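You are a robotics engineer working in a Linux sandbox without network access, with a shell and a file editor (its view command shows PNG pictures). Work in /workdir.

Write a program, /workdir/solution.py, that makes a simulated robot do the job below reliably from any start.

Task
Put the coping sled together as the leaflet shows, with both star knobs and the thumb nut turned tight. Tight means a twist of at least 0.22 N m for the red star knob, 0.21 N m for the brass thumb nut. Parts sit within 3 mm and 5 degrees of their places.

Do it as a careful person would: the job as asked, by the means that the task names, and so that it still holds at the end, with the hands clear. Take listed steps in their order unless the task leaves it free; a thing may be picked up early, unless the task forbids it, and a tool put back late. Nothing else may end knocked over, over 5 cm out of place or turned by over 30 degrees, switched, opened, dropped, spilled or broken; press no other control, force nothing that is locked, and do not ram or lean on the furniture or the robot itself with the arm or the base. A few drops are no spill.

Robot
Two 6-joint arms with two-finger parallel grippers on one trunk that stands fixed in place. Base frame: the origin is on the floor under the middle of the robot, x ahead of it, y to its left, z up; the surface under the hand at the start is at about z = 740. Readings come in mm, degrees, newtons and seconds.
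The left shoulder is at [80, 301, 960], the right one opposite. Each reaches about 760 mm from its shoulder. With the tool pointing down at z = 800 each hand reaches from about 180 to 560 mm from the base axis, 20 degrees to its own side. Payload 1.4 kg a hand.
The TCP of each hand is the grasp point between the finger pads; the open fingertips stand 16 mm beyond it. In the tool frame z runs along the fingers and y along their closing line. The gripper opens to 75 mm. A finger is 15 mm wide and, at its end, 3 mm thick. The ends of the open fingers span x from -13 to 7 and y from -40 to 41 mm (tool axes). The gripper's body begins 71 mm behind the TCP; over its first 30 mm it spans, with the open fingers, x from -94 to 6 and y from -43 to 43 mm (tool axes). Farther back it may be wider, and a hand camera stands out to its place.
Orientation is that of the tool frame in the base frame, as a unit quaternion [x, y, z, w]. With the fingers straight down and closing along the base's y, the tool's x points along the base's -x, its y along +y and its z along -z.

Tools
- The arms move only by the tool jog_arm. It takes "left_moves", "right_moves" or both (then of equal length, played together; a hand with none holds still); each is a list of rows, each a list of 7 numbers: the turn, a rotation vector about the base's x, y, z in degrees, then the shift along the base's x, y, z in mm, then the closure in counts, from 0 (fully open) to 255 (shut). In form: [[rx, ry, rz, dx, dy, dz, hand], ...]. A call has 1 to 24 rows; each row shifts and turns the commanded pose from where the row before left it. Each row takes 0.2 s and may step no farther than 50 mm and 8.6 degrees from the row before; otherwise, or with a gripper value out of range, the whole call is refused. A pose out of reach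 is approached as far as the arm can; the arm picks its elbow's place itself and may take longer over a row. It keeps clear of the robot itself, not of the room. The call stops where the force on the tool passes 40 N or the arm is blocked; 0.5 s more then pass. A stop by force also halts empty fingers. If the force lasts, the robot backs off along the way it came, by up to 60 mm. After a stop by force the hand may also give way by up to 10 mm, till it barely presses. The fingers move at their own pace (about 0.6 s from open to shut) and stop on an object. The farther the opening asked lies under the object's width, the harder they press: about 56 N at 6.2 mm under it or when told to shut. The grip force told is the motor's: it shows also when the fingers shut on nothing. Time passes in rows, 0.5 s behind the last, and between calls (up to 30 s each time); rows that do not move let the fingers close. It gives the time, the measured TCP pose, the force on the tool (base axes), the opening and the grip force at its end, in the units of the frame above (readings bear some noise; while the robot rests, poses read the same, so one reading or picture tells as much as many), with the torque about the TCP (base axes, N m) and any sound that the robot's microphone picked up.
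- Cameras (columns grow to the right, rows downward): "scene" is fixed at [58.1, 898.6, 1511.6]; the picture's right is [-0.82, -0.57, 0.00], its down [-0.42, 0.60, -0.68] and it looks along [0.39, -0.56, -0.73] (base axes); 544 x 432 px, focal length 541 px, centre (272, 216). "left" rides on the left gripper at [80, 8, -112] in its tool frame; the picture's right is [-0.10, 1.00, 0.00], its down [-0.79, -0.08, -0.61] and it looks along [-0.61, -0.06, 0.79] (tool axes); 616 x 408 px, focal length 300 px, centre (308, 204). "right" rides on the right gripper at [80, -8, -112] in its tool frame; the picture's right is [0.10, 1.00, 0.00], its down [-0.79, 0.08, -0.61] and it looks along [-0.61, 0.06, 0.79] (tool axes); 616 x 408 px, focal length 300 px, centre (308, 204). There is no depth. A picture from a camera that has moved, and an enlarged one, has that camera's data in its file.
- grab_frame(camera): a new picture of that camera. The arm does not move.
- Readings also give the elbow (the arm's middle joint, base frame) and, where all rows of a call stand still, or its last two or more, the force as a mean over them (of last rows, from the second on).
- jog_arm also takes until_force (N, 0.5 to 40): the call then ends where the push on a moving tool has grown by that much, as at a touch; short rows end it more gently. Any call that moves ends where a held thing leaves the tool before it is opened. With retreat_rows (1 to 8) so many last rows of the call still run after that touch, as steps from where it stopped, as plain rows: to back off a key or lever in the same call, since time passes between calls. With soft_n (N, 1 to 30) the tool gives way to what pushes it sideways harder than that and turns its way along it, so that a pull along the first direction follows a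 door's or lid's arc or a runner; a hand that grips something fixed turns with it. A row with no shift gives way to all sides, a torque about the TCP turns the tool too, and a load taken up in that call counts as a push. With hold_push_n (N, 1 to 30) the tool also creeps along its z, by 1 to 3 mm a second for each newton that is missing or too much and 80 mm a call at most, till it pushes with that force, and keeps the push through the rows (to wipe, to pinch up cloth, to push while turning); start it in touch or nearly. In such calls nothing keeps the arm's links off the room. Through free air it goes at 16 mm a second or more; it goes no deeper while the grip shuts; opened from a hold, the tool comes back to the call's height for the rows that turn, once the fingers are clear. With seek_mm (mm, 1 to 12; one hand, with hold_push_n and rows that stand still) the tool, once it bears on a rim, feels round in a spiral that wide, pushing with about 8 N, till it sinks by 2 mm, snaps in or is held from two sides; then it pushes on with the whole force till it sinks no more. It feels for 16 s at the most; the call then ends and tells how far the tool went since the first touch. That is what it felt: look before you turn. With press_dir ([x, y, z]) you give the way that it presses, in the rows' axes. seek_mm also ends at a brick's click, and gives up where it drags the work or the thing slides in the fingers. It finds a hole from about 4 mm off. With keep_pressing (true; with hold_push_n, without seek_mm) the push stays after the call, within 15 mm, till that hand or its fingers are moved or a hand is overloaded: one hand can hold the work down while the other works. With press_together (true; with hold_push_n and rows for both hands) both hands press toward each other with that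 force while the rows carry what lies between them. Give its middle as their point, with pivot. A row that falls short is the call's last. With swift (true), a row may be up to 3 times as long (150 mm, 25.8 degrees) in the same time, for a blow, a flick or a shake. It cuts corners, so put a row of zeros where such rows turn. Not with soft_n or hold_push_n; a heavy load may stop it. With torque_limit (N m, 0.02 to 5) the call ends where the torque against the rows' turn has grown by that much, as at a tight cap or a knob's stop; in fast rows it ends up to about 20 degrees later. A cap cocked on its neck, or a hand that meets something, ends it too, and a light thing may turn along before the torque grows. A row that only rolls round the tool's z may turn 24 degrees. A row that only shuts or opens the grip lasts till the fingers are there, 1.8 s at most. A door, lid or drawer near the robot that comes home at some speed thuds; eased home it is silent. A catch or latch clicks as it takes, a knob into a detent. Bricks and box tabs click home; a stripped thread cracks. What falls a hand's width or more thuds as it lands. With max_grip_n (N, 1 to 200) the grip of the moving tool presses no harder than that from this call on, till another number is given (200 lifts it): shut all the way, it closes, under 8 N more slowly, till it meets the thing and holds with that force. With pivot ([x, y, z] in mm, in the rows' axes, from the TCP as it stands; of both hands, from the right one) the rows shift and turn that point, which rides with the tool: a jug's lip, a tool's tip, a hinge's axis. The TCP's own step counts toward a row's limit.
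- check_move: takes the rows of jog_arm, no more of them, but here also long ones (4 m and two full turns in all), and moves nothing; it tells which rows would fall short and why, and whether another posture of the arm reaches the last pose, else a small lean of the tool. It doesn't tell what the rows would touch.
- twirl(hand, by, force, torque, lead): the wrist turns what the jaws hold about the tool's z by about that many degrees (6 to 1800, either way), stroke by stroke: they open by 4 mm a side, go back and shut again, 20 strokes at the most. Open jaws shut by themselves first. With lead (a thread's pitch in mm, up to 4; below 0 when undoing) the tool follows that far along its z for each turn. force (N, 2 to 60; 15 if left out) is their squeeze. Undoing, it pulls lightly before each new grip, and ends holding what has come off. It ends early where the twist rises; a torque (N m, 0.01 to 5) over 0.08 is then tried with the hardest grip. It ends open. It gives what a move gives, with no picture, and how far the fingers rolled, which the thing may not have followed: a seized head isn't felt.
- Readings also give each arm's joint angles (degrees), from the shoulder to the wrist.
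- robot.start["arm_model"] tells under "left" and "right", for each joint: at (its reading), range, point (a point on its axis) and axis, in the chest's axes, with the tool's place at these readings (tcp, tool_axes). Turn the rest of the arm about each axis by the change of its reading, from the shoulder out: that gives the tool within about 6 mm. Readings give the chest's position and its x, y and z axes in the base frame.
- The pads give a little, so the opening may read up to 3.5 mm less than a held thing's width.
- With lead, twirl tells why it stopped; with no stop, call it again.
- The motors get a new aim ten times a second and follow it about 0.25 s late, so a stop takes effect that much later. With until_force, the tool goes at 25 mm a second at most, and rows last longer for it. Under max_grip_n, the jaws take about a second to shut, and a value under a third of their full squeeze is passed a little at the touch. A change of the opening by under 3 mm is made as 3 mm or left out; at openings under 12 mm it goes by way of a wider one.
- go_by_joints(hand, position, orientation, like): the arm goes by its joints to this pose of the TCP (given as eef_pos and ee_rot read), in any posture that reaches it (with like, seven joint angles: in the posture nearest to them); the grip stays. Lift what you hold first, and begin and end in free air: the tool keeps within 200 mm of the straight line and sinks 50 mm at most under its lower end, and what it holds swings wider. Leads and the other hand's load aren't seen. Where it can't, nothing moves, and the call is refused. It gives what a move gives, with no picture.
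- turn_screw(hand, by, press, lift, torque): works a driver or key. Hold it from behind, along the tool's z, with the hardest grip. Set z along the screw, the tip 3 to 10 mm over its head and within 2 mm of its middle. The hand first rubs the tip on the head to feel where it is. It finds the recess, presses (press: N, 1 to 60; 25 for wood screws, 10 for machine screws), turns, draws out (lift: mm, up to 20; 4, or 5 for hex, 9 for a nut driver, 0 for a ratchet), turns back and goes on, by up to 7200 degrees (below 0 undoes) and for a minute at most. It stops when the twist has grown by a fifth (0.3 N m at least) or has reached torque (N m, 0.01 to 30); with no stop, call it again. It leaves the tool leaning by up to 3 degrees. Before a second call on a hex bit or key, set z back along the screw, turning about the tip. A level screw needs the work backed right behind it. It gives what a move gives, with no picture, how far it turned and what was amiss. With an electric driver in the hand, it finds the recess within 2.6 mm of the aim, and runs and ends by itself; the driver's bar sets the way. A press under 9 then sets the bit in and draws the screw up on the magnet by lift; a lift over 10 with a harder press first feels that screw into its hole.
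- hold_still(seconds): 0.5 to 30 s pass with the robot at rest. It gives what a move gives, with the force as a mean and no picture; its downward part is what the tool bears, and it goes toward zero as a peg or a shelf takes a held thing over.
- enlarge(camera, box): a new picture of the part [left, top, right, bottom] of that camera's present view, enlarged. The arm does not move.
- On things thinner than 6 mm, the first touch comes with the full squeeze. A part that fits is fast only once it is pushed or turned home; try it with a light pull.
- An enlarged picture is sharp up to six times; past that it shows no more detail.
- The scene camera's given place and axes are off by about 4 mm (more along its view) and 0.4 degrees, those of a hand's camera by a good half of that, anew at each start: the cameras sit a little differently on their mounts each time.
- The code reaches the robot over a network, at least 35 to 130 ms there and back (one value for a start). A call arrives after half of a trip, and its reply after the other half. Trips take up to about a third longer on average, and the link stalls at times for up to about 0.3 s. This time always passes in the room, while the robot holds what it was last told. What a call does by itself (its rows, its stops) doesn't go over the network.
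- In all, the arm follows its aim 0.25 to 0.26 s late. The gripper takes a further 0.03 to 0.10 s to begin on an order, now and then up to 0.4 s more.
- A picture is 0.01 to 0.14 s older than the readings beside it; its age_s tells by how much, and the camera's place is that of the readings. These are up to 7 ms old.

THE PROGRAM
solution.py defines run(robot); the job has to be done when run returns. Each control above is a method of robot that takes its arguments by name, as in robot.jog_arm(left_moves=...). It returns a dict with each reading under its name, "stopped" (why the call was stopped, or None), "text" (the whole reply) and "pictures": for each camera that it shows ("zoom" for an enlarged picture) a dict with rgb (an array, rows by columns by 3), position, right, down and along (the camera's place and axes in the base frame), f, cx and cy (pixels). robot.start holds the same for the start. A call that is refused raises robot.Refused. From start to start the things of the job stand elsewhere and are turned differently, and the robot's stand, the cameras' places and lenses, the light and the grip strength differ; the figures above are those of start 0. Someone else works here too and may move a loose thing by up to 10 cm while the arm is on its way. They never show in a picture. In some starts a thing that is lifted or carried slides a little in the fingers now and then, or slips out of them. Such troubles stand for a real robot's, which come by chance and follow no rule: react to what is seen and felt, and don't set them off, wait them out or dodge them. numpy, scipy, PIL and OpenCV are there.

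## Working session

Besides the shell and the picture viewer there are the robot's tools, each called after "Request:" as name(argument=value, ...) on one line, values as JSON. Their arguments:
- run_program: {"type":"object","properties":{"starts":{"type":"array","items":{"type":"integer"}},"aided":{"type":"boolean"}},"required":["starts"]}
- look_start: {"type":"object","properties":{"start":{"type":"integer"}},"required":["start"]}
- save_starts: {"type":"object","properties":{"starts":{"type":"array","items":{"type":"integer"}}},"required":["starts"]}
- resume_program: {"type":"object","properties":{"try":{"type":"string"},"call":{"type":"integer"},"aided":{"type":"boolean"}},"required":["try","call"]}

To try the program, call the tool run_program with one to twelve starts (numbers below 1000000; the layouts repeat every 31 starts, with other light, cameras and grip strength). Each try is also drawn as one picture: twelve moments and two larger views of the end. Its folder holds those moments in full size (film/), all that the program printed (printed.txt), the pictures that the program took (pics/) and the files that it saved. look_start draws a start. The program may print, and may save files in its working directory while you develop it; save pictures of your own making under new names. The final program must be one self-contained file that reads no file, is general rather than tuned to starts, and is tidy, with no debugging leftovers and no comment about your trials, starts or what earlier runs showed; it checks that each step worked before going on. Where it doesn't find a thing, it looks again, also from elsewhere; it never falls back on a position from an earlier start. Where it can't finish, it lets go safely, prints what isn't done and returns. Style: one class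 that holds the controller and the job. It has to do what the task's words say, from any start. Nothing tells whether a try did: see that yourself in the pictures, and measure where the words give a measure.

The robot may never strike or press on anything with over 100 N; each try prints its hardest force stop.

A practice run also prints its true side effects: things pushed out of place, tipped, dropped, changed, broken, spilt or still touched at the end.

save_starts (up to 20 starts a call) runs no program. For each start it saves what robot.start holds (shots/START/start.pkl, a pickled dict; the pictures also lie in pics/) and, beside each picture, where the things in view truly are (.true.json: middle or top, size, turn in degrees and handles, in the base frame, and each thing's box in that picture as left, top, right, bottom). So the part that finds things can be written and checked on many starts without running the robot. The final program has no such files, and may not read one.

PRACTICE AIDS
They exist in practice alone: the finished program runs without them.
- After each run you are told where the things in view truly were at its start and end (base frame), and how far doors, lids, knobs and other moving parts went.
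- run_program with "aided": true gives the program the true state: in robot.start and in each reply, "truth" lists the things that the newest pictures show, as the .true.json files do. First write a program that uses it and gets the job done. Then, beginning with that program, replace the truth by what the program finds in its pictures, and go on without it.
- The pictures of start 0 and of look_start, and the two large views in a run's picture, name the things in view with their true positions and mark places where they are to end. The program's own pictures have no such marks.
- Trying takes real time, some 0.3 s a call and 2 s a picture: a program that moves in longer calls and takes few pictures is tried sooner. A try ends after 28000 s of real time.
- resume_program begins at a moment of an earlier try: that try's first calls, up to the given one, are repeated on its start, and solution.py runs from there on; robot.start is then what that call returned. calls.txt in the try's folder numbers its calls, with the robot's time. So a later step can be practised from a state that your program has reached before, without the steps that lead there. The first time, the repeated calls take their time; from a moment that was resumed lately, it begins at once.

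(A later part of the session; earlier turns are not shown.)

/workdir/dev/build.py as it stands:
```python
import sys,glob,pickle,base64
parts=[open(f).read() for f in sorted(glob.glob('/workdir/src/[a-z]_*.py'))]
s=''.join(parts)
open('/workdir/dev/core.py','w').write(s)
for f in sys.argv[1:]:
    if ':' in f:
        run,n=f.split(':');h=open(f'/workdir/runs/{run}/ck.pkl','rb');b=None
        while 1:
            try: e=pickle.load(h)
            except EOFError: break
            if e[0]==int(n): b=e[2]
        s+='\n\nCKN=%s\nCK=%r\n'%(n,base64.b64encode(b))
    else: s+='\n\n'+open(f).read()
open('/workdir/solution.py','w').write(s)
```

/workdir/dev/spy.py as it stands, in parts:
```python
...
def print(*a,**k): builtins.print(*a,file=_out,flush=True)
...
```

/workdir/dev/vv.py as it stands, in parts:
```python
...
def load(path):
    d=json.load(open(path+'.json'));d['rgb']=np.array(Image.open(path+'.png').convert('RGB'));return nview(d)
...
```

```bash
cd /workdir; cat src/q_grasp.py src/t_arrange.py src/u_job.py
```

```text
    # ------------------------------------------------------------ choosing grasps

    def effort(self, arm, pose, start, opening, points, bound=np.inf):
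        """How awkward it is to come straight to a tool pose from a start; infinite if that is over a bound."""
        path, joints, room = [], np.inf, np.inf
        for step in np.linspace(0, start[:3, 3] - pose[:3, 3], 4):
            path.append(self.solve(arm, shift(step) @ pose))
            joints = min(joints, 0 if path[-1] is None else self.room_in_joints(arm, path[-1]))
            if joints < 3 or 25 / joints > bound:
                return np.inf
        for angles in path:
            room = min(room, self.clearance(arm, angles, opening, points))
            if room < 2 or 25 / joints + 15 / room > bound:
                return np.inf
        straight = max(BENT + 10 - min(angles[2] for angles in path), 0)
        failures = sum(norm(gap(failed, pose) / FAILED_NEAR) < 1 for failed in self.failed)
        return 25 / joints + 15 / room + straight ** 2 / 15 + 5 * failures

    def options(self, kind, pose, points, rise=None, skews=(0,)):
        """For each arm and each way to hold a part at a pose: the least cost, and the heading and skew that have it.

        With a rise the pose is a seat, to which the part comes straight down from that height.
        """
        points = points[(points[:, 2] > pose[2, 3] + 1) & (norm(points[:, :2] - pose[:2, 3], axis=1) < 420)]
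        with_own = np.vstack([points, apply(pose, kind.skin)])
        step = 180 if kind.period > 100 else 36 if kind.period and not rise else 15
        tilts = TILTS if rise else {**TILTS, **STRETCHES, **(BACK_TILTS if kind.tipped else {})}
        best = {}
        for (arm, span), tilt in product(zip(self.arms.values(), self.spans(pose[:3, 3])), tilts):
            if span > 790 or tips_at(kind, tilt) > max(kind.height - 5.5, kind.tips):
                continue
            for skew, heading in product(skews, np.arange(0, 360, step) + 90 * (0 < kind.period < 100)):
                key = arm.name, tilt, heading * (kind.period == 360)
                cost = tilts[tilt] + (strain(span) if rise else 2 * (skew != 0) + abs(skew) / 10)
                bound, tool = best.get(key, (32,))[0], pose @ swung(kind, heading, skew) @ grasp_on(kind, heading, tilt)
                start = shift(0, 0, rise) @ tool if rise else hover_over(kind, tool)
                if cost < bound and (not skew or distance(points, moved(kind.shape.solids, pose @ swung(kind, heading, skew))) > 0):
                    cost += self.effort(arm, tool, start, opening_for(kind, skew), with_own if skew else points, bound - cost)
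                    if cost < bound:
                        best[key] = cost, heading, skew
        return best

    def pick_options(self, part, points):
        skews = (0, 15, -15, 30, -30, 42, -42) if part.kind.span else (0, 12, -12) if part.kind.period else (0,)
        return self.options(part.kind, part.pose, points, skews=skews)

    def seat_options(self, kind, seat, points, base):
        return self.options(kind, base @ seat, points, entries(seat)[0] + 25)

    def spots(self, kind, points, wish):
        """Free places on the table for a part, in the order of a function of the place."""
        cells, near, found = GRID[::4, ::4].reshape(-1, 3), cKDTree(points[:, :2]), []
        for cell in cells[np.argsort(wish(cells))[:900]]:
            if all(norm(cell - pose[:3, 3]) > 45 for pose in found):
                for yaw in range(0, kind.period, 45) if kind.period > 100 else [0]:
                    outline = apply(on_table(*cell[:2], yaw), kind.skin[::5])
                    if self.inside_table(outline) > 20 and near.query(outline[:, :2])[0].min() > 24:
                        found.append(on_table(*cell[:2], yaw))
                        yield found[-1]

    def spans(self, points):
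        """How far some points are from the left and from the right shoulder."""
        return np.array([norm(points[..., :2] - arm.root[:2, 3], axis=-1) for arm in self.arms.values()])

    def relay(self, part, place, starts, ends=None, avoid=(), without=()):
        """The cheapest carry from a place to a spot on the table, clear of some points, counting the next carry too."""
        points = self.obstacles([part, *without])
        hands = [list(SIDE).index(min(options, key=options.get)[0]) for options in (starts, ends) if options]
        taken = np.vstack([points, apply(self.base_pose(), footprint(145, 95)), *avoid])
        best = cheapest([])

        def wish(cells):
            return np.abs(self.spans(cells)[hands] - 400).max(0) + 0.15 * norm(cells - place[:3, 3], axis=1)

        for count, spot in enumerate(self.spots(part.kind, taken, wish) if starts and ends != {} else ()):
            if count >= (12 if best.cost < 20 else 40 if best.cost < np.inf else 120):
                break
            there = self.options(part.kind, spot, points)
            way = link(starts, there, part, spot)
            way.cost += RELAY_COST * (1 + part.moves) + link(there, there if ends is None else ends, part, spot).cost
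            best = cheapest([best, way])
        return best

    def plan_release(self, arm):
        """The tool's pose at a free spot from which to let go of the held part, as nearly upright as can be; or None."""
        kind, points, place = arm.held.kind, self.obstacles([arm.held]), self.held_pose(arm)[:3, 3]
        ways, best = releases(kind, arm.mount @ arm.held.in_camera), Record(cost=np.inf, tool=None)
        taken = np.vstack([points, apply(self.base_pose(), footprint(145, 95))])

        def wish(cells):
            return np.abs(norm(cells[:, :2] - arm.root[:2, 3], axis=1) - 380) + 0.15 * norm(cells - place, axis=1)

        for count, spot in enumerate(self.spots(kind if kind.span else kind.upright, taken, wish)):
            if count >= (8 if best.cost < ways[0].cost + 10 else 24 if best.cost < np.inf else 100):
                break
            then = self.plan_roll(kind, spot, points).cost if kind.span and kind.tipped else 0
            for way, yaw in product(ways, range(0, 360, kind.period if kind.span else 20)):
                cost, tool = way.cost + then, spot @ turn("z", yaw) @ way.tool
                if cost < best.cost:
                    cost += self.effort(arm, tool, shift(0, 0, 35) @ tool, kind.width + 14, points, best.cost - cost)
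                    best = cheapest([best, Record(cost=cost, tool=tool)])
        return best.tool

    def plan_roll(self, kind, pose, points):
        """The way to roll a long part that lies on its side back up, with the tips of the shut fingers on its top edge."""
        ways = []
        for arm, twin, yaw in product(self.arms.values(), range(0, 360, kind.period), range(-75, 76, 25)):
            edge = turn("z", twin) @ shift(0, 3 - kind.width / 2, kind.height)
            lane = moved(block((-90, 90), (-kind.height - 6, 0), (1.5 - kind.height, 0)).solids, pose @ edge)
            start, end = (pose @ edge @ tool_pose((0, y, z + 15.5), yaw - 90) for y, z in ((0, 0), (-28, -16)))
            if distance(points, lane) > 0:
                cost = abs(yaw) / 25 + sum(self.effort(arm, tool, shift(0, 0, HOVER) @ tool, 0, points) for tool in (start, end))
                ways.append(Record(cost=cost, hand=arm.name, edge=edge, grasp=inv(pose) @ start, tool=start))
        return cheapest(ways)

    def plan_righting(self, part, points):
        """The next step toward standing a tipped part up: a roll where it lies, or a carry to a free spot."""
        kind, ways = part.kind, []
        for (hand, tilt, _), (cost, heading, skew) in self.pick_options(part, points).items():
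            cost += RELAY_COST + releases(kind, inv(grasp_on(kind, heading, tilt)))[0].cost + 10 * (kind.span > 0)
            ways.append(Record(cost=cost, hand=hand, tilt=tilt, heading=heading, skew=skew, edge=None))
        if kind.span and not lean_of(part.pose):
            ways.append(self.plan_roll(kind, part.pose, points))
        return Record(**vars(cheapest(ways)), part=part, seated=False, target=part.pose)

    def plan(self, part, seat, without=()):
        """The next carry that brings a part to its seat: straight there, or to a spot where it is taken anew."""
        points = self.obstacles([part, *without])
        if part.kind.tipped:
            return self.plan_righting(part, points)
        starts, ends = self.pick_options(part, points), self.seat_options(part.kind, seat, points, self.base_pose())
        best = link(starts, ends, part, self.base_pose() @ seat)
        best.seated = True
        if best.cost > RELAY_COST + 5:
            best = cheapest([best, self.relay(part, part.pose, starts, ends, without=without)])
        return best

    def plan_aside(self, part, avoid=()):
        """The carry that takes a part out of the way."""
        if part.kind.tipped:
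            return self.plan_righting(part, self.obstacles([part]))
        starts = self.pick_options(part, self.obstacles([part]))
        return self.relay(part, part.pose, starts, avoid=[apply(part.pose, footprint(30, 30)), *avoid])

    def loose(self, kinds=KINDS):
        return [part for part in self.parts if part.pose is not None and not part.mounted and part.kind.upright in kinds]

    def choose(self, kind, seat):
        """The best carry toward filling a seat; it may be one that clears a neighbour away first."""
        caught = [part for part in self.loose([kind]) if apart(part.pose, self.base_pose() @ seat) < 10]
        best = cheapest(self.plan(part, seat) for part in caught or self.loose([kind]))
        for part in caught or self.loose([kind]):
            places = part.pose, self.base_pose() @ seat
            others = sorted((other for other in self.loose() if other is not part),
                            key=lambda other: min(apart(other.pose, place) for place in places))
            for count in range(1, min(len(others), 5) + 1):
                if best.cost < 12 + 4 * count:
                    break
                then = self.plan(part, seat, others[:count])
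                if then.cost + 8 * count < best.cost:
                    needed = [apply(place, footprint(110, 110)) for place in (*places, then.target)]
                    way = self.plan_aside(others[count - 1], needed)
                    way.cost = then.cost + way.cost * count
                    best = cheapest([best, way])
                    break
        return best if best.cost < np.inf else None

    # ------------------------------------------------------------ bringing the base within reach

    def base_cost(self, base):
        """How awkward the seats of the long parts are with the base at a pose."""
        points, cost = np.vstack([self.furniture(), apply(base, BASE_SKIN)]), 0.0
        for kind, seat in STEPS:
            cost += least(self.seat_options(kind, seat, points, base)) if kind.span else 0
            points = np.vstack([points, apply(base @ seat, kind.skin)])
        return cost

    def plan_slide(self):
        """The best place for the base, the lane that leads there and the parts that lie in that lane."""
        here, furniture, slides = self.base_pose(), self.furniture(), []
        prices = {part: 5 + least(self.pick_options(part, self.obstacles([part]))) for part in self.loose()}
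        corners = footprint(125, 75)[[0, 14, -15, -1]]
        for dx, dy, yaw in product(range(-180, 41, 20), range(-140, 141, 20), (0, 12, -12, 24, -24)):
            goal, length = shift(dx, dy) @ here @ turn("z", yaw), np.hypot(dx, dy)
            if length and (abs(yaw) > length / 3 or self.inside_table(apply(goal, corners)) < 15):
                continue
            lane = solid([apply(pose, corner) + (0, 0, z) for pose in (here, goal) for corner in corners for z in (-30, 60)])
            if not length and yaw or length and distance(furniture, [lane]) < 18:
                continue
            parts = [part for part in prices if length and distance(apply(part.pose, part.kind.skin), [lane]) < 14]
            cost = (4 * (length > 0) + length / 50 + abs(yaw) / 8 + sum(prices[part] for part in parts)
                    + 3 * strain(self.spans(apply(goal, list(STUDS.values()))).min(0)).sum())
            slides.append(Record(cost=cost, goal=goal, length=length, parts=parts))
        best = cheapest([])
        for slide in sorted(slides, key=lambda slide: slide.cost):
            if slide.cost + 5 < best.cost:
                slide.cost += self.base_cost(slide.goal)
                best = cheapest([best, slide])
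        return best

    def slide_base(self, goal):
        """Draws the bare base to a pose by its middle stud."""
        stud, poses, ways = shift(*STUDS["B"][:2]), (self.base_pose(), goal), []
        others = np.vstack([self.furniture(), self.obstacles(fixed=False)])
        skin = BASE_SKIN[(BASE_SKIN[:, 2] > 13) & (norm(BASE_SKIN[:, :2] - stud[:2, 3], axis=1) > 6)]
        for arm, tilt, heading in product(self.arms.values(), TILTS, range(0, 360, 15)):
            grasp = stud @ grasp_on(STUD, heading, tilt)
            ways.append(Record(arm=arm, grasp=grasp, cost=TILTS[tilt] + sum(
                self.effort(arm, pose @ grasp, shift(0, 0, HOVER) @ pose @ grasp, 30, np.vstack([others, apply(pose, skin)]), 12)
                for pose in poses)))
        way = cheapest(ways)
        if way.cost == np.inf:
            return False
        arm = way.arm
        arm.closure = closure_for(34)
        if not self.travel(arm, self.solve(arm, shift(0, 0, HOVER) @ poses[0] @ way.grasp)):
            return False
        for height in (15, 0):
            if self.measure_base([self.look(arm)]) is None or apart(self.base_pose(), poses[0]) > 25:
                self.rise(arm, HOVER)
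                return self.search_base()
            self.move(arm, shift(0, 0, height) @ self.base_pose() @ way.grasp, hold=2)
        self.fingers(arm, 0)
        if fits_between(STUD, arm.width):
            hold, lead = inv(self.base_pose()) @ self.tool(arm), np.zeros(3)
            for _ in range(4):
                self.move(arm, shift(lead) @ goal @ hold, 0.3, free=False)
                lag = gap(self.tool(arm), goal @ hold)[3:] * (1, 1, 0)
                lead = (lead + lag).clip(-35, 35)
                if norm(lag) < 8:
                    break
            self.take_over(arm)
            pose = self.tool(arm) @ inv(hold)
            self.state[:3] = *pose[:2, 3], yaw_of(pose)
        self.fingers(arm, 40)
        self.rise(arm, HOVER + 10)
        self.doubt_base(10, 8)
        return self.search_base()

    def arrange(self):
        """Brings the base within easy reach, and parts out from where the sled would hem them in."""
        for _ in range(10):
            slide = self.plan_slide()
            if not slide.length:
                break
            lane = [apply(between(self.base_pose(), slide.goal, share), footprint(145, 95)) for share in (0.5, 1)]
            way = cheapest(self.plan_aside(part, lane) for part in slide.parts)
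            if way.cost < np.inf:
                self.carry(way)
            elif slide.parts or not self.slide_base(slide.goal):
                break
        for part in self.loose(KINDS[1:]):
            later, now = (least(self.pick_options(part, np.vstack([self.furniture(), apply(self.base_pose(), skin)])))
                          for skin in (SLED_SKIN, BASE_SKIN))
            if later > now + 6 and (way := self.plan_aside(part)).cost < np.inf:
                self.carry(way)

    # ------------------------------------------------------------ the job

    def look_round(self, stations):
        """Finds the base, the table and the parts; tells whether the base and every part were seen."""
        views = self.survey(stations)
        if self.base:
            for view in views:
                self.fit_base([view])
        else:
            for arm in self.arms.values():
                arm.wood = wood_colour([arm.lens] + [view for view in views if view.arm is arm])
            views = [self.develop(view) for view in views]
            self.base = self.find_base(views)
            if not self.base:
                return False
            self.map_table(views)
        self.find_parts(views)
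        self.find_board()
        return all(part.pose is not None for part in self.parts)

    def carry(self, way, seat=None):
        """Takes a part to a spot on the table or onto its seat; the hand is empty afterwards, however it went."""
        arm, part, done = self.arms[way.hand], way.part, False
        try:
            if part.kind.tipped and way.edge is not None:
                done = self.roll_over(way)
            elif self.take(way) and not part.kind.tipped:
                way.tool = way.target @ grasp_on(part.kind, way.heading, way.tilt)
                done = self.thread_on(arm, seat) if way.seated else self.set_down(arm, way.target)
            part.moves += done
            if not done:
                self.failed.append(way.tool)
            if done and way.seated:
                self.let_go(arm, 30 if part.kind in THREADED else entries(seat)[0] + 20)
            elif arm.held:
                self.put_by(arm)
        except InterruptedError:
            self.let_go(arm)
            done = way.seated and apart(part.pose, self.base_pose() @ seat) < 10
            if not done:
                self.search(part)
        return done

    def fasten(self, part, seat):
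        """Screws a threaded part down, anew while it is on its stud but not tight; tells whether a part is fast on its seat."""
        for _ in range(3):
            tight = part.kind not in THREADED or self.screw_down(part, seat)
            if self.check_seat(part, seat) and tight:
                return True
            if part.kind not in THREADED or not (part.mounted or part.level):
                break
        return False

    def mount(self, kind, seat):
        """One step of the leaflet; tells whether it is done."""
        surveys = 0
        for _ in range(16):
            way = self.choose(kind, seat)
            if way is not None:
                part, place = way.part, nearest_twin(kind, seat, inv(self.base_pose()) @ way.target, seated=True)
                on_stud = self.carry(way, place) and way.seated
            elif surveys < 2:
                self.look_round(STATIONS + MORE_STATIONS)
                surveys += 1
                # A part that is nowhere on the table may have slid onto its stud.
                on_stud = [part for part in self.parts if part.kind is kind and part.pose is None and not part.mounted]
                part, place = on_stud and on_stud[0], seat
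            else:
                break
            if on_stud and self.fasten(part, place):
                return True
            if on_stud and kind in THREADED and (part.mounted or part.level):
                break
        return False

    def assemble(self):
        """Goes through the steps that are left, as long as each of them works."""
        for arm in self.arms.values():
            self.take_over(arm)
        if not self.look_round(STATIONS):
            self.look_round(STATIONS + MORE_STATIONS)
        if self.base and len(self.steps) == len(STEPS):
            self.arrange()
        while self.base and self.steps and self.mount(*self.steps[0]):
            self.steps.pop(0)

    def withdraw(self):
        """Lets go of everything and takes the hands clear."""
        for arm in self.arms.values():
            if not arm.parked:
                self.take_over(arm)
                if arm.held:
                    with suppress(InterruptedError):
                        self.lay_down(arm)
                arm.held = None
                self.fingers(arm, min(arm.width + 14, 75))
                self.park(arm)

    def build(self):
        """Does the job, taking it up again after a fault, and reports how far it got."""
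        for _ in range(3):
            try:
                try:
                    self.assemble()
                finally:
                    self.withdraw()
                break
            except Exception as fault:
                print("Interrupted:", repr(fault))
        print("Not done: " + ", ".join(kind.name for kind, _ in self.steps) if self.steps else "The sled is put together.")


def run(robot):
    SledBuilder(robot).build()
```

```bash
cd /workdir; cat src/r_handle.py
```

```text
    # ------------------------------------------------------------ taking and leaving parts

    def move(self, arm, pose, pace=0.4, **options):
        """Takes the tool straight to a pose nearby."""
        here = self.tool(arm)
        path = [inverse(self.root(arm), between(here, pose, share))
                for share in np.linspace(0, 1, int(norm(gap(here, pose)[3:]) / 10) + 2)[1:]]
        near = all(q is not None and np.abs(q - arm.q).max() < 60 for q in path)
        return near and self.drive(arm, path, pace, **options)

    def levers(self, arm, point):
        """The tool's turn and the shift of a point that rides with it, for one degree of each joint."""
        rates = jacobian(self.root(arm), self.angles(arm))
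        rates[3:] += np.cross(np.radians(rates[:3].T), point - self.tool(arm)[:3, 3]).T
        return rates

    def nudge(self, arm, rates, step):
        """Makes a small step, given in units of its tolerance, with the joints whose stick and slip harm it least."""
        best = (np.inf, None)
        for chosen in product((0, 1), repeat=6):
            used = rates * chosen
            change = np.linalg.solve(used.T @ used + np.eye(6) * 0.02, used.T @ step)
            change *= np.abs(change) > 0.08
            cost = norm(rates @ change - step) ** 2 + norm(rates * 0.13 * (change != 0)) ** 2 + 99 * (not change.any())
            best = min(best, (cost, change), key=lambda choice: choice[0])
        return self.drive(arm, [self.angles(arm) + best[1]], hold=2)

    def close_up(self, arm, kind, in_camera, margin=8.0):
        return self.look(arm, apply(in_camera, kind.skin), margin)

    def notice(self, view):
        """Brings the places of the loose parts up to date with a view; gives the parts that it shows."""
        pairs = [(apart(part.pose, s.pose), part, s) for s in self.sightings(view)
                 for part in self.loose([s.kind]) if not part.kind.tipped]
        shown, used = [], []
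        for moved_by, part, s in sorted(pairs, key=lambda pair: pair[0]):
            if moved_by < (135 if s.sure > 0.4 else 25) and part not in shown and s not in used:
                if distance(self.obstacles([part], fixed=False), moved(part.kind.shape.solids, s.pose)) > -2:
                    shown.append(part)
                    used.append(s)
                    if s.sure > 0.3 and (moved_by < 10 or self.fit_loose(view, part, 3).share < 0.8):
                        part.pose = s.pose
        return shown

    def fit_loose(self, view, part, doubt):
        """Fits a part that lies within some mm of where it is thought to be; a washer may be on its peg or off it."""
        kind, camera, best = part.kind, self.camera(view), Record(share=-1.0)
        ray = part.pose[:3, 3] - camera[:3, 3]
        spread = np.diag([0.5, 0.5, doubt * 100 / kind.radius if kind.period else 0.5, doubt, doubt, 2]) ** 2
        for level in (part.level, 0.0, PEG_HEIGHT) if kind is WASHER else (part.level,):
            resting = shift(ray * (TABLE + level - part.pose[2, 3]) / ray[2]) @ part.pose
            found = fit_lying(kind, view, inv(camera) @ resting, spread, self.blockers(view, [part]), doubt + 1)
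            if found.share > best.share + 0.15:
                best = Record(**vars(found), level=level)
        return best

    def measure_loose(self, arm, part, *doubts):
        """Looks closely at a loose part, allowing for one doubt after another; tells whether it is there."""
        for doubt in doubts:
            view = self.close_up(arm, part.kind, inv(self.tool(arm) @ arm.mount) @ part.pose, 6 + doubt)
            found = self.fit_loose(view, part, doubt)
            if found.share > 0.6 or found.share + found.ends > 1.2:
                part.pose, part.spread, part.level = levelled(self.camera(view) @ found.pose), found.spread, found.level
                return True
        return False

    def measure_held(self, arm, closely=False):
        """Fits the part between the fingers, which may have slid; tells whether it is still there."""
        part, kind = arm.held, arm.held.kind
        if not fits_between(kind, arm.width):
            return False
        to_part = np.kron(np.eye(2), (arm.mount @ part.in_camera)[:3, :3].T)
        spread = to_part @ np.diag([1, 3, 1.5, 2.5, 1.5, 2.5]) ** 2 @ to_part.T
        spread[2, 2] += 6 ** 2 * (0 < kind.period < 100)
        views = [self.close_up(arm, kind, part.in_camera, 7)]
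        blockers = self.blockers(views[0], [part])
        best = fit_part(kind, views[0], part.in_camera, spread, blockers, 5)
        if best.share < 0.75:
            views = [self.close_up(arm, kind, part.in_camera, 30)]
            for angle, slid in product(range(-48, 49, 12), (0, 8, 16, 24)):
                start = inv(arm.mount) @ shift(0, 0, 9) @ turn("y", angle) @ shift(0, 0, slid - 9) @ arm.mount @ part.in_camera
                found = fit(kind.shape, kind.rim, views, start, spread * 4, blockers, 5)
                found.share = min(found.share, found.ends + 0.15) - abs(angle) / 1000
                best = found if found.share > best.share and found.count > 0.6 * best.count else best
        if best.share < 0.55:
            return False
        if closely and kind.span:
            thirds = np.array_split(kind.skin[np.argsort(kind.skin[:, 0])], 3)
            views = [self.look(arm, apply(best.pose, third), 2) for third in thirds]
        change = to_vector(inv(part.in_camera) @ best.pose)
        if norm(change[[3, 5]]) < 2.5 and norm(change[:2]) < 2:
            found = fit(kind.shape, kind.rim, views, part.in_camera, part.spread + spread * 0.01, blockers, 1.5, best.pose)
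        else:
            found = fit(kind.shape, kind.rim, views, best.pose, spread, blockers, 1.5)
        part.in_camera, part.spread = found.pose, found.spread
        return True

    def held_pose(self, arm):
        return self.tool(arm) @ arm.mount @ arm.held.in_camera

    def tool_for(self, arm, pose):
        """The tool's pose that puts the held part at a pose."""
        return pose @ inv(arm.mount @ arm.held.in_camera)

    def take(self, way):
        """Picks a part up; False if it is not where it was, or does not come between the fingers."""
        arm, part, kind, planned = self.arms[way.hand], way.part, way.part.kind, way.part.pose
        swing, opening = swung(kind, way.heading, way.skew), opening_for(kind, way.skew)
        grasp = swing @ shift(0, 0, max(0.7 - tips_at(kind, way.tilt) - part.level, 0)) @ grasp_on(kind, way.heading, way.tilt)
        arm.closure, way.tool = closure_for(opening + 4), planned @ grasp
        if not self.travel(arm, self.solve(arm, hover_over(kind, way.tool))):
            return False
        shown = self.notice(self.look(arm))
        if part in shown and apart(part.pose, planned) > 20:
            return False
        if not self.measure_loose(arm, part, 3 if part in shown else 8, 16):
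            self.search(part)
            return False
        part.pose = nearest_twin(kind, part.pose, planned)
        if abs(yaw_of(inv(planned) @ part.pose)) > 20 or apart(part.pose, planned) > 25:
            return False
        if self.effort(arm, part.pose @ grasp, self.tool(arm), opening, self.around(part)) == np.inf:
            return False
        if not self.reach_for(arm, part, grasp):
            self.rise(arm, HOVER)
            self.search(part)
            return False
        before = self.tool(arm)
        self.fingers(arm, 0)
        if not fits_between(kind, arm.width):
            self.fingers(arm, opening)
            self.rise(arm, HOVER)
            return False
        arm.held = part
        part.spread = part.spread + np.diag([1, 0.3, 2, 1, 1.5, 0.5]) ** 2 * (9 if way.skew else 1)
        for tool in (self.tool(arm), before):  # the hand may move as it shuts, without the part or with it
            part.in_camera = inv(tool @ arm.mount) @ part.pose @ swing
            if self.measure_held(arm):
                break
        part.pose = None
        self.rise(arm, HOVER)
        return self.measure_held(arm, closely=True)

    def reach_for(self, arm, part, grasp):
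        """Brings the open fingers round a part, anew from above if they land beside the mark; tells whether they get there."""
        lead, first = np.zeros(3), part.pose
        for leeway in (4.5, 5.5, 7):
            for height in (10, 0):
                self.move(arm, shift(lead + (0, 0, height)) @ part.pose @ grasp, hold=2)
                if not self.measure_loose(arm, part, 2, 6) and height:
                    return False
                part.pose = nearest_twin(part.kind, part.pose, first)
            miss = gap(self.tool(arm), part.pose @ grasp)[3:]
            if norm(miss @ part.pose[:3, :3] * (0.4 if part.kind.span else 1, 1, 1)) < leeway:
                return True
            lead += 0.6 * miss.clip(-6, 6)
            self.rise(arm, 25)
        return False

    def around(self, part):
        points = self.obstacles([part])
        return points[points[:, 2] > part.pose[2, 3] + 1]

    def let_go(self, arm, rise=HOVER):
        part = arm.held
        part.pose, part.level, arm.held = levelled(self.held_pose(arm)), 0.0, None
        self.fingers(arm, part.kind.width + 14)
        self.rise(arm, rise)

    def set_down(self, arm, pose):
        """Leaves the held part on the table."""
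        if not self.travel(arm, self.solve(arm, shift(0, 0, 35) @ self.tool_for(arm, pose))):
            return False
        self.measure_held(arm)
        self.move(arm, shift(0, 0, 6) @ self.tool_for(arm, pose))
        self.move(arm, shift(0, 0, -1) @ self.tool_for(arm, pose), 0.15, free=False)
        part = arm.held
        level = not part.kind.tipped and lean_of(pose) < 3 and self.measure_held(arm)
        self.let_go(arm)
        return level and self.measure_loose(arm, part, 4) or self.search(part)

    def put_by(self, arm):
        """Leaves the held part at any free spot, or else where it is."""
        part = arm.held
        for _ in range(3):
            tool = self.plan_release(arm)
            if tool is None:
                break
            if self.set_down(arm, tool @ arm.mount @ part.in_camera) or not arm.held:
                return
            self.failed.append(tool)
        self.lay_down(arm)
        self.search(part)

    def roll_over(self, way):
        """Presses the fingertips on the top edge of a long part and draws it over; tells whether it is upright then."""
        arm, part = self.arms[way.hand], way.part
        arm.closure, planned = 255, part.pose
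        if not self.travel(arm, self.solve(arm, shift(0, 0, HOVER) @ way.tool)):
            return False
        if self.measure_loose(arm, part, 6, 16) and apart(part.pose, planned) < 25:
            part.pose = nearest_twin(part.kind, part.pose, planned)
            if self.reach_for(arm, part, shift(0, 0, 4) @ way.grasp):
                pivot = part.pose @ way.edge @ shift(0, -3, -part.kind.height)
                for angle in (0, 20, 40, 60, 75):
                    touch = apply(pivot @ turn("x", angle), (0, 5, part.kind.height))
                    tool = shift(touch - apply(pivot, (0, 5, part.kind.height))) @ part.pose @ way.grasp
                    self.move(arm, tool, 0.15, hold=0, free=False, bearing=4)
        self.rise(arm, HOVER)
        return self.search(part) and not part.kind.tipped

    def lay_down(self, arm):
        """Lowers the held part onto whatever is under it, and lets go."""
        self.move(arm, shift(0, 0, TABLE - self.held_pose(arm)[2, 3]) @ self.tool(arm), 0.15, free=False, until_force=12)
        self.let_go(arm)

    # ------------------------------------------------------------ putting parts on the studs and pins

    def misfit(self, arm, goal):
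        """Looks at the base; gives the held part's pose and the step to a goal given in the base's frame."""
        to_camera = inv(self.tool(arm) @ arm.mount) @ self.base_pose()
        tips = np.array([*STUDS.values(), *[(*p, PIN_TOP) for p in PINS]])
        tips = tips[norm(tips[:, :2] - goal[:2, 3], axis=1) < max(arm.held.kind.radius, 30)]
        views = [self.look(arm), self.look(arm, apply(to_camera, tips), 20)]
        base = self.measure_base(views)
        if base is None:
            return None, None
        here = self.held_pose(arm)
        step = gap(here, nearest_twin(arm.held.kind, base @ goal, here, seated=True))
        return here, step

    def aim(self, arm, goal, wait):
        """Holds the part about wait mm over a goal, where the shoulder alone takes it down; gives that turn."""
        span = arm.held.kind.span
        tolerance = np.array([1.2, 1.2, 20 / max(span, 3), 0.4, 0.4, 2.5])
        for tries in range(12):
            here, step = self.misfit(arm, goal)
            if here is None:
                return None
            rates = self.levers(arm, here[:3, 3])
            arc = rates[:, 1] / rates[5, 1]
            rest = step - arc * step[5]
            miss = norm(rest[3:5]) + span * np.radians(abs(rest[2]))
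            if miss > 0.6 + 0.07 * tries or norm(rest[:2]) > 2.5 or step[5] > -1.5:
                rates[:5] -= np.outer(arc[:5], rates[5])
                self.nudge(arm, rates / tolerance[:, None], np.r_[rest[:5], step[5] + wait] / tolerance)
            elif step[5] < -1.5 * wait:
                self.drive(arm, [self.angles(arm) + (0, (step[5] + wait - 1) / rates[5, 1], 0, 0, 0, 0)], hold=2)
            else:
                return step[5] / rates[5, 1]
        return None

    def height_over(self, arm, seat):
        return (inv(self.base_pose() @ seat) @ self.held_pose(arm))[2, 3]

    def wiggle(self, arm, size=1.0):
        """Rocks the wrist while the hand presses down, which frees a part that has caught."""
        rest, swings = arm.command, np.diag([0, 0, 0, 4, 3, 4])[3:] * size
        self.play(arm, [rest + sign * swing for swing in swings for sign in (1, 1, -1, -1)] + [rest], hold=2)
        arm.way[3:] = 0

    def sink(self, arm, seat, height, bearing=0.0):
        """Moves the held part to a height over its seat, or presses toward it; gives the height that it has then."""
        pose = nearest_twin(arm.held.kind, self.base_pose() @ seat @ shift(0, 0, height), self.held_pose(arm), True)
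        self.move(arm, self.tool_for(arm, pose), 0.25, free=False, bearing=bearing)
        return self.height_over(arm, seat)

    def lower(self, arm, seat):
        """Takes the held part down its studs and pins; tells whether it gets to its seat."""
        floor, height, stalls = max(-arm.held.kind.tips, 0), self.height_over(arm, seat), 0
        while True:
            goal = max(height - 13, floor - 4)
            height = self.sink(arm, seat, goal)
            if goal < floor and height < floor + 4.5:
                return True
            if height > goal + 7:
                if stalls == 7:
                    return False
                self.sink(arm, seat, height + 4)
                self.sink(arm, seat, height - 4, 1.5 * stalls)
                self.wiggle(arm, 1 + stalls / 6)
                height, stalls = self.height_over(arm, seat), stalls + 1

    def enter(self, arm, seat, tries):
        """Sets the held part on the tips of its studs or pins; tells whether they have found its holes."""
        part, entry = arm.held, shift(0, 0, entries(seat)[0]) @ seat
        angle = self.aim(arm, shift(0, 0, -0.7) @ entry, 4.5 if tries else 7)
        if angle is None:
            return False
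        self.drive(arm, [self.angles(arm) + (0, angle + 0.3, 0, 0, 0, 0)], 0.15, hold=0, free=False)
        self.move(arm, shift(0, 0, -7 - self.height_over(arm, entry)) @ self.tool(arm), 0.15, free=False)
        depths = []
        for size in (0.7, 1.2, None):
            here, step = self.misfit(arm, entry)
            if here is None or norm(step[3:5]) > (5 if step[5] > 2.5 else 3.5):
                break
            if step[5] > 2.5:
                return True
            depths.append(step[5])
            if size:
                self.wiggle(arm, size)
        # A part that rests on a flat tip is at the tip's height, which tells how far from the camera it is.
        if depths and (depths[0] < -0.5 or tries >= 2):
            ray = self.held_pose(arm)[:3, 3] - (self.tool(arm) @ arm.mount)[:3, 3]
            part.in_camera[:3, 3] *= 1 + np.clip(0.6 * depths[0] / ray[2], -0.02, 0.02)
        return False

    def thread_on(self, arm, seat):
        """Puts the held part over its studs and pins and takes it down to its seat, or to the start of its thread."""
        entry = shift(0, 0, entries(seat)[0]) @ seat
        for _ in range(2):
            start = self.tool_for(arm, self.base_pose() @ shift(0, 0, 22) @ entry)
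            if not self.travel(arm, self.solve(arm, start)) or not self.measure_held(arm):
                return False
            here, step = self.misfit(arm, entry)
            if here is not None and norm(step[3:5]) < 20 or here is None and not self.search_base():
                break
        if here is None:
            return False
        self.move(arm, self.tool_for(arm, self.base_pose() @ shift(0, 0, 7) @ entry), hold=2)
        for tries in range(5):
            if self.enter(arm, seat, tries):
                if self.sink(arm, seat, 4) < 12 if arm.held.kind in THREADED else self.lower(arm, seat):
                    return True
            for _ in range(8):
                if self.height_over(arm, entry) < 3:
                    self.sink(arm, seat, min(self.height_over(arm, seat) + 20, entries(seat)[0] + 8))
            if not self.measure_held(arm):
                break
        return False

    def inspect(self, arm, part, seat, heights=(0.0,), doubt=2.0):
        """Looks for a part on its stud at about one of some heights over its seat; gives its step from the seat, or None."""
        kind, part.pose = part.kind, self.base_pose() @ seat @ shift(0, 0, heights[0])
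        points = np.vstack([kind.skin + (0, 0, height) for height in heights])
        views = [self.look(arm), self.look(arm, apply(inv(self.tool(arm) @ arm.mount) @ self.base_pose() @ seat, points), 12)]
        base = self.measure_base(views)
        seated = inv(self.camera(views[1])) @ (self.base_pose() if base is None else base) @ seat
        spread = np.diag([0.7, 0.7, 30 if kind is KNOB else 0.7, 0.7, 0.7, doubt]) ** 2
        blockers = self.blockers(views[1], [part])
        fits = [fit_part(kind, views[1], seated @ shift(0, 0, height) @ turn("z", yaw), spread, blockers, 2 + doubt)
                for height in heights for yaw in ((0, 24, -24) if kind is KNOB else (0,))]
        found = max(fits, key=lambda found: found.share)
        miss = to_vector(inv(seated) @ found.pose)
        return miss if found.share > 0.5 and norm(miss[3:5]) < 2.5 and lean_of(inv(seated) @ found.pose) < 4 else None

    def review(self, part, seat):
        """Looks at a part's stud from other sides; gives the part's step from its seat, or None if it is not there."""
        part.pose = None
        for view in self.views_of(apply(self.base_pose() @ seat, (0, 0, 0)), 230):
            if self.measure_base([view], anywhere=True) is not None or self.search_base():
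                arm = next(arm for arm in self.arms.values() if not arm.parked)
                miss = self.inspect(arm, part, seat, np.arange(0, entries(seat)[0], 6), 3)
                if miss is not None:
                    return miss
        return None

    def check_seat(self, part, seat):
        """Tells whether a part that was left on the base sits on its seat, and notes just how."""
        miss = self.inspect(next(arm for arm in self.arms.values() if not arm.parked), part, seat)
        if miss is None or abs(miss[5]) >= 3:
            miss = self.review(part, seat)
        part.mounted = miss is not None and abs(miss[5]) < 3
        if part.mounted:
            part.seat = seat @ shift(*miss[3:5].clip(-0.7, 0.7)) @ turn("z", miss[2])
        elif miss is not None:
            part.pose = self.base_pose() @ seat @ from_vector(miss)
            part.level = part.pose[2, 3] - TABLE
        else:
            part.pose, part.level = shift(0, 0, -seat[2, 3]) @ self.base_pose() @ seat, 0.0
            self.search(part)
        return part.mounted
```

```bash
cd /workdir; cat dev/rp.py; cat dev/vv.py; cat dev/ck.py; cat dev/p3.py; ls shots | head -40 | tr '\n' ' '; python3 -c "
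import json;d=json.load(open('shots/3/000_scene.true.json')) if __import__('os').path.exists('shots/3/000_scene.true.json') else None;print(d)"; ls shots/3 shots/3/pics
```

```text
from vv import *
def logs(run):
    f=open(f'/workdir/runs/{run}/views.pkl','rb');L=[]
    while 1:
        try: L.append(pickle.load(f))
        except EOFError: break
    P=[p for p in sorted(glob.glob(f'/workdir/runs/{run}/pics/*.png'),key=lambda p:int(p.split('/')[-1].split('_')[0])) if '/000_' not in p]
    C=[int(l.split()[0]) for l in open(f'/workdir/runs/{run}/calls.txt') if l.split()[-1] in('grab_frame','enlarge')]
    F=dict(zip(C[::-1],P[::-1]))
    for e in L: e['file']=F.get(e['n'])
    return {e['n']:e for e in L}
def replay(run,n,L=None):
    e=(L or logs(run))[n];s=int(run.split('start')[1].split('_')[0])
    S=SledBuilder(Record(start=pickle.load(open('/workdir/shots/0/start.pkl','rb'))));a=S.arms[e['h']]
    S.state,S.covariance,S.base,S.table=e['state'],e['cov'].astype(float),e['base'],e['table'];a.mount,a.wood,a.q,a.way,a.width=e['mount'],e['wood'],e['q'],e['way'],e['width']
    S.fixtures={k:(p,{'leaflet':LEAFLET_SKIN,'board':BOARD_SKIN,'trunk':TRUNK_SKIN}[k]) for k,p in e['fix'].items()}
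    for p,d in zip(S.parts,e['parts']):
        p.__dict__.update(d)
        p.kind=p.kind.rests[d.get('rest') or 0]
        if d['held']: a.held=p
    raw=np.array(Image.open(e['file']).convert('RGB'),np.float32)
    v=Record(raw=raw,size=np.array(raw.shape[1::-1]),arm=a,q=e['q'],way=e['way'],opening=e['width'],**e['pic'])
    return S,S.develop(v)
import os;os.system('python3 /workdir/dev/build.py >/dev/null; true') if 0 else None
import glob
exec(''.join(open(f).read() for f in sorted(glob.glob('/workdir/src/[a-z]_*.py'))))
import pickle,json,time
from PIL import Image
from data import *
def load(path):
    d=json.load(open(path+'.json'));d['rgb']=np.array(Image.open(path+'.png').convert('RGB'));return nview(d)
def woodof(im):
    c=im.reshape(-1,3)[::7]+1;a=c[:,0]/c[:,1];b=c[:,1]/c[:,2];m=(a>1.0)&(a<1.35)&(b>1.12)&(b<1.55)&(c[:,1]>90)
    return np.median(c[m],0)
def nview(pic,wood=None):
    v=read_picture(pic);v.image=v.raw/(woodof(v.raw) if wood is None else wood).astype(np.float32);return v
def draw(view,shape,pose,k=1,blockers=(),im=None):
    if im is None: im=cv2.resize(view.raw.astype(np.uint8),None,fx=k,fy=k,interpolation=cv2.INTER_CUBIC)
    P,N,G=contour(shape,pose,blockers)
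    for u,g in zip(project(view,apply(pose,P))*k,G):
        if abs(u).max()<1e4: cv2.circle(im,(int((u[0]-.5)*16),int((u[1]-.5)*16)),14,[(0,255,0),(0,255,255),(255,255,0),(255,0,255),(0,0,255)][g],-1,cv2.LINE_AA,4)
    return im
def save(ims,cols=3,f='/tmp/m.png',k=1):
    H=max(i.shape[0] for i in ims);W=max(i.shape[1] for i in ims)
    M=np.zeros((H*((len(ims)+cols-1)//cols),W*cols,3),np.uint8)
    for i,im in enumerate(ims): M[i//cols*H:i//cols*H+im.shape[0],i%cols*W:i%cols*W+im.shape[1]]=im
    if k!=1: M=cv2.resize(M,None,fx=k,fy=k,interpolation=cv2.INTER_AREA)
    cv2.imwrite(f,M[...,::-1])
def tune(items,make,p0,sig,colour,rounds=4,reach=1.5,spread=(2,2,2,5,5,5)):
    """items: [views,pose,blockers,(extra)]; make(p,item)->shape. Fits shape numbers with the poses free."""
    p=np.array(p0,float);sig=np.array(sig,float);S=np.diag(np.array(spread,float)**2)
    from scipy.spatial import cKDTree
    for r in range(rounds):
        H=np.diag(1/sig**2);g=(p-p0)/sig**2;ms=[];cache={}
        for it in items:
            views,pose,bl=it[:3];key=it[3] if len(it)>3 else 0
            if key not in cache: cache[key]=[make(p+d,key) for d in np.vstack([p*0,np.eye(len(p))*.02])]
            sh=cache[key];f=fit(sh[0],colour,views,pose,S,bl,reach if r else max(reach,3));it[1]=pose=f.pose
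            P,N,G=contour(sh[0],pose,bl);D=[]
            for s2 in sh[1:]:
                P2=contour(s2,pose,bl)[0];d,i=cKDTree(P2).query(P);D.append(((P2[i]-P)*N).sum(1)/.02*(d<.2))
            D=np.array(D).T;J=[];R=[];W=[]
            for v in views:
                X=apply(pose,P);u=project(v,X);ok=in_frame(v,u,3)
                if not ok.any(): continue
                sc=v.f/X[ok,2];n=unit((N[ok]@pose[:3,:3].T)[:,:2]);o,t=find_edges(v,u[ok],n,max(2,reach*np.median(sc)),colour,G[ok]<=1)
                nz=np.hypot(.35/sc,.12);R.append(-o/sc);W.append(t/(1+(o/sc/nz)**2/2)/(2*nz)**2);J.append(np.c_[D[ok],np.radians(np.cross(P[ok],N[ok])),N[ok]])
            if not J: continue
            J=np.vstack(J);R=np.concatenate(R);W=np.concatenate(W);n=len(p);A=J.T*W@J;b=J.T@(W*R);A[n:,n:]+=inv(S)
            K=A[:n,n:]@inv(A[n:,n:]);H+=A[:n,:n]-K@A[n:,:n];g+=b[:n]-K@b[n:];ms.append(np.median(abs(R)))
        p=p-np.linalg.solve(H,g).clip(-1.5,1.5)
    print('p',p,'\nsd',np.sqrt(np.diag(inv(H))),'med %.3f'%np.median(ms))
    return p
def offline(s):
    T,log,M,_=survey(s)
    R=Record(start=pickle.load(open(f'/workdir/shots/{s}/start.pkl','rb')));S=SledBuilder(R);V=[]
    for e in log:
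        v=read_picture(e['pic']);a=v.arm=S.arms[e['h']];v.q=refine(a.root,e['q'],v.pose@inv(a.told_mount),.3);v.way=e['way'];v.opening=e['width'];v.tag=e['tag'];V.append(v)
    for a in S.arms.values():
        a.wood=wood_colour([v for v in V if v.arm is a]);z=[v for v in V if v.arm is a and v.tag=='fingers'][0]
        S.look=lambda *k:S.develop(z);S.calibrate_mount(a);assert a.mount is not a.told_mount
    V=[S.develop(v) for v in V if v.tag=='survey']
    import lay
    TT={(t['name'],tuple(t['centre'])):t for t in lay.truth(s)+T}
    if s==0: TT[1]=dict(name='brass thumb nut',centre=[677,-15,748],yaw=57)
    if s==13: TT[1]=dict(name='black spacer',centre=[438,-311,747],yaw=57)
    return S,V,list(TT.values())
import pickle,io,zlib,base64
def _shared():
    d={k.name+("" if r is k else str(i)):r for k in KINDS for i,r in enumerate(k.rests)};d.update(board=BOARD_SKIN,leaflet=LEAFLET_SKIN,trunk=TRUNK_SKIN);return d
def dump_ck(S):
    ids={id(v):k for k,v in _shared().items()}
    class P(pickle.Pickler):
        def persistent_id(s,o):
            if id(o) in ids: return ids[id(o)]
            if o is Record: return 'Record'
            if isinstance(o,np.ndarray) and o.ndim==3 and o.shape[0]>100: return 'none'
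    f=io.BytesIO();P(f).dump({k:v for k,v in S.__dict__.items() if k!='robot' and not callable(v)});return zlib.compress(f.getvalue())
def load_ck(robot,b):
    sh=dict(_shared(),Record=Record,none=None)
    class U(pickle.Unpickler):
        def persistent_load(s,k): return sh[k]
    S=SledBuilder.__new__(SledBuilder);S.__dict__.update(U(io.BytesIO(zlib.decompress(b))).load());S.robot=robot;return S
def save_ck(S,tag=''):
    with open('ck.pkl','ab') as f: pickle.dump((S.robot.n,tag,dump_ck(S)),f)
def resumed(robot):
    robot=Spy(robot);robot.n=CKN;return load_ck(robot,base64.b64decode(CK))
from p2 import *
import glob
best={}
for d in sorted(glob.glob('/workdir/runs/04[35]_*')+glob.glob('/workdir/runs/051_*')):
    best[int(d.split('start')[1])%31]=d.split('/')[-1]
for k in sorted(best)[int(sys.argv[1])::2]:
    n=pickle.load(open(f'/workdir/runs/{best[k]}/ck.pkl','rb'))[0]
    S=getck(best[k],n)
    if len(sys.argv)>2: shake(S,int(sys.argv[2])+k)
    t=time.time();b=S.state[:3].round();r=virtual(S);print(k,b,'%.0fs'%(time.time()-t),r,flush=True)
0 1 10 11 12 13 14 15 2 3 4 5 6 7 8 9 None
shots/3:
pics
start.pkl

shots/3/pics:
000_left.json
000_left.png
000_left.true.json
000_right.json
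000_right.png
000_right.true.json
000_scene.json
000_scene.png
000_scene.true.json
```

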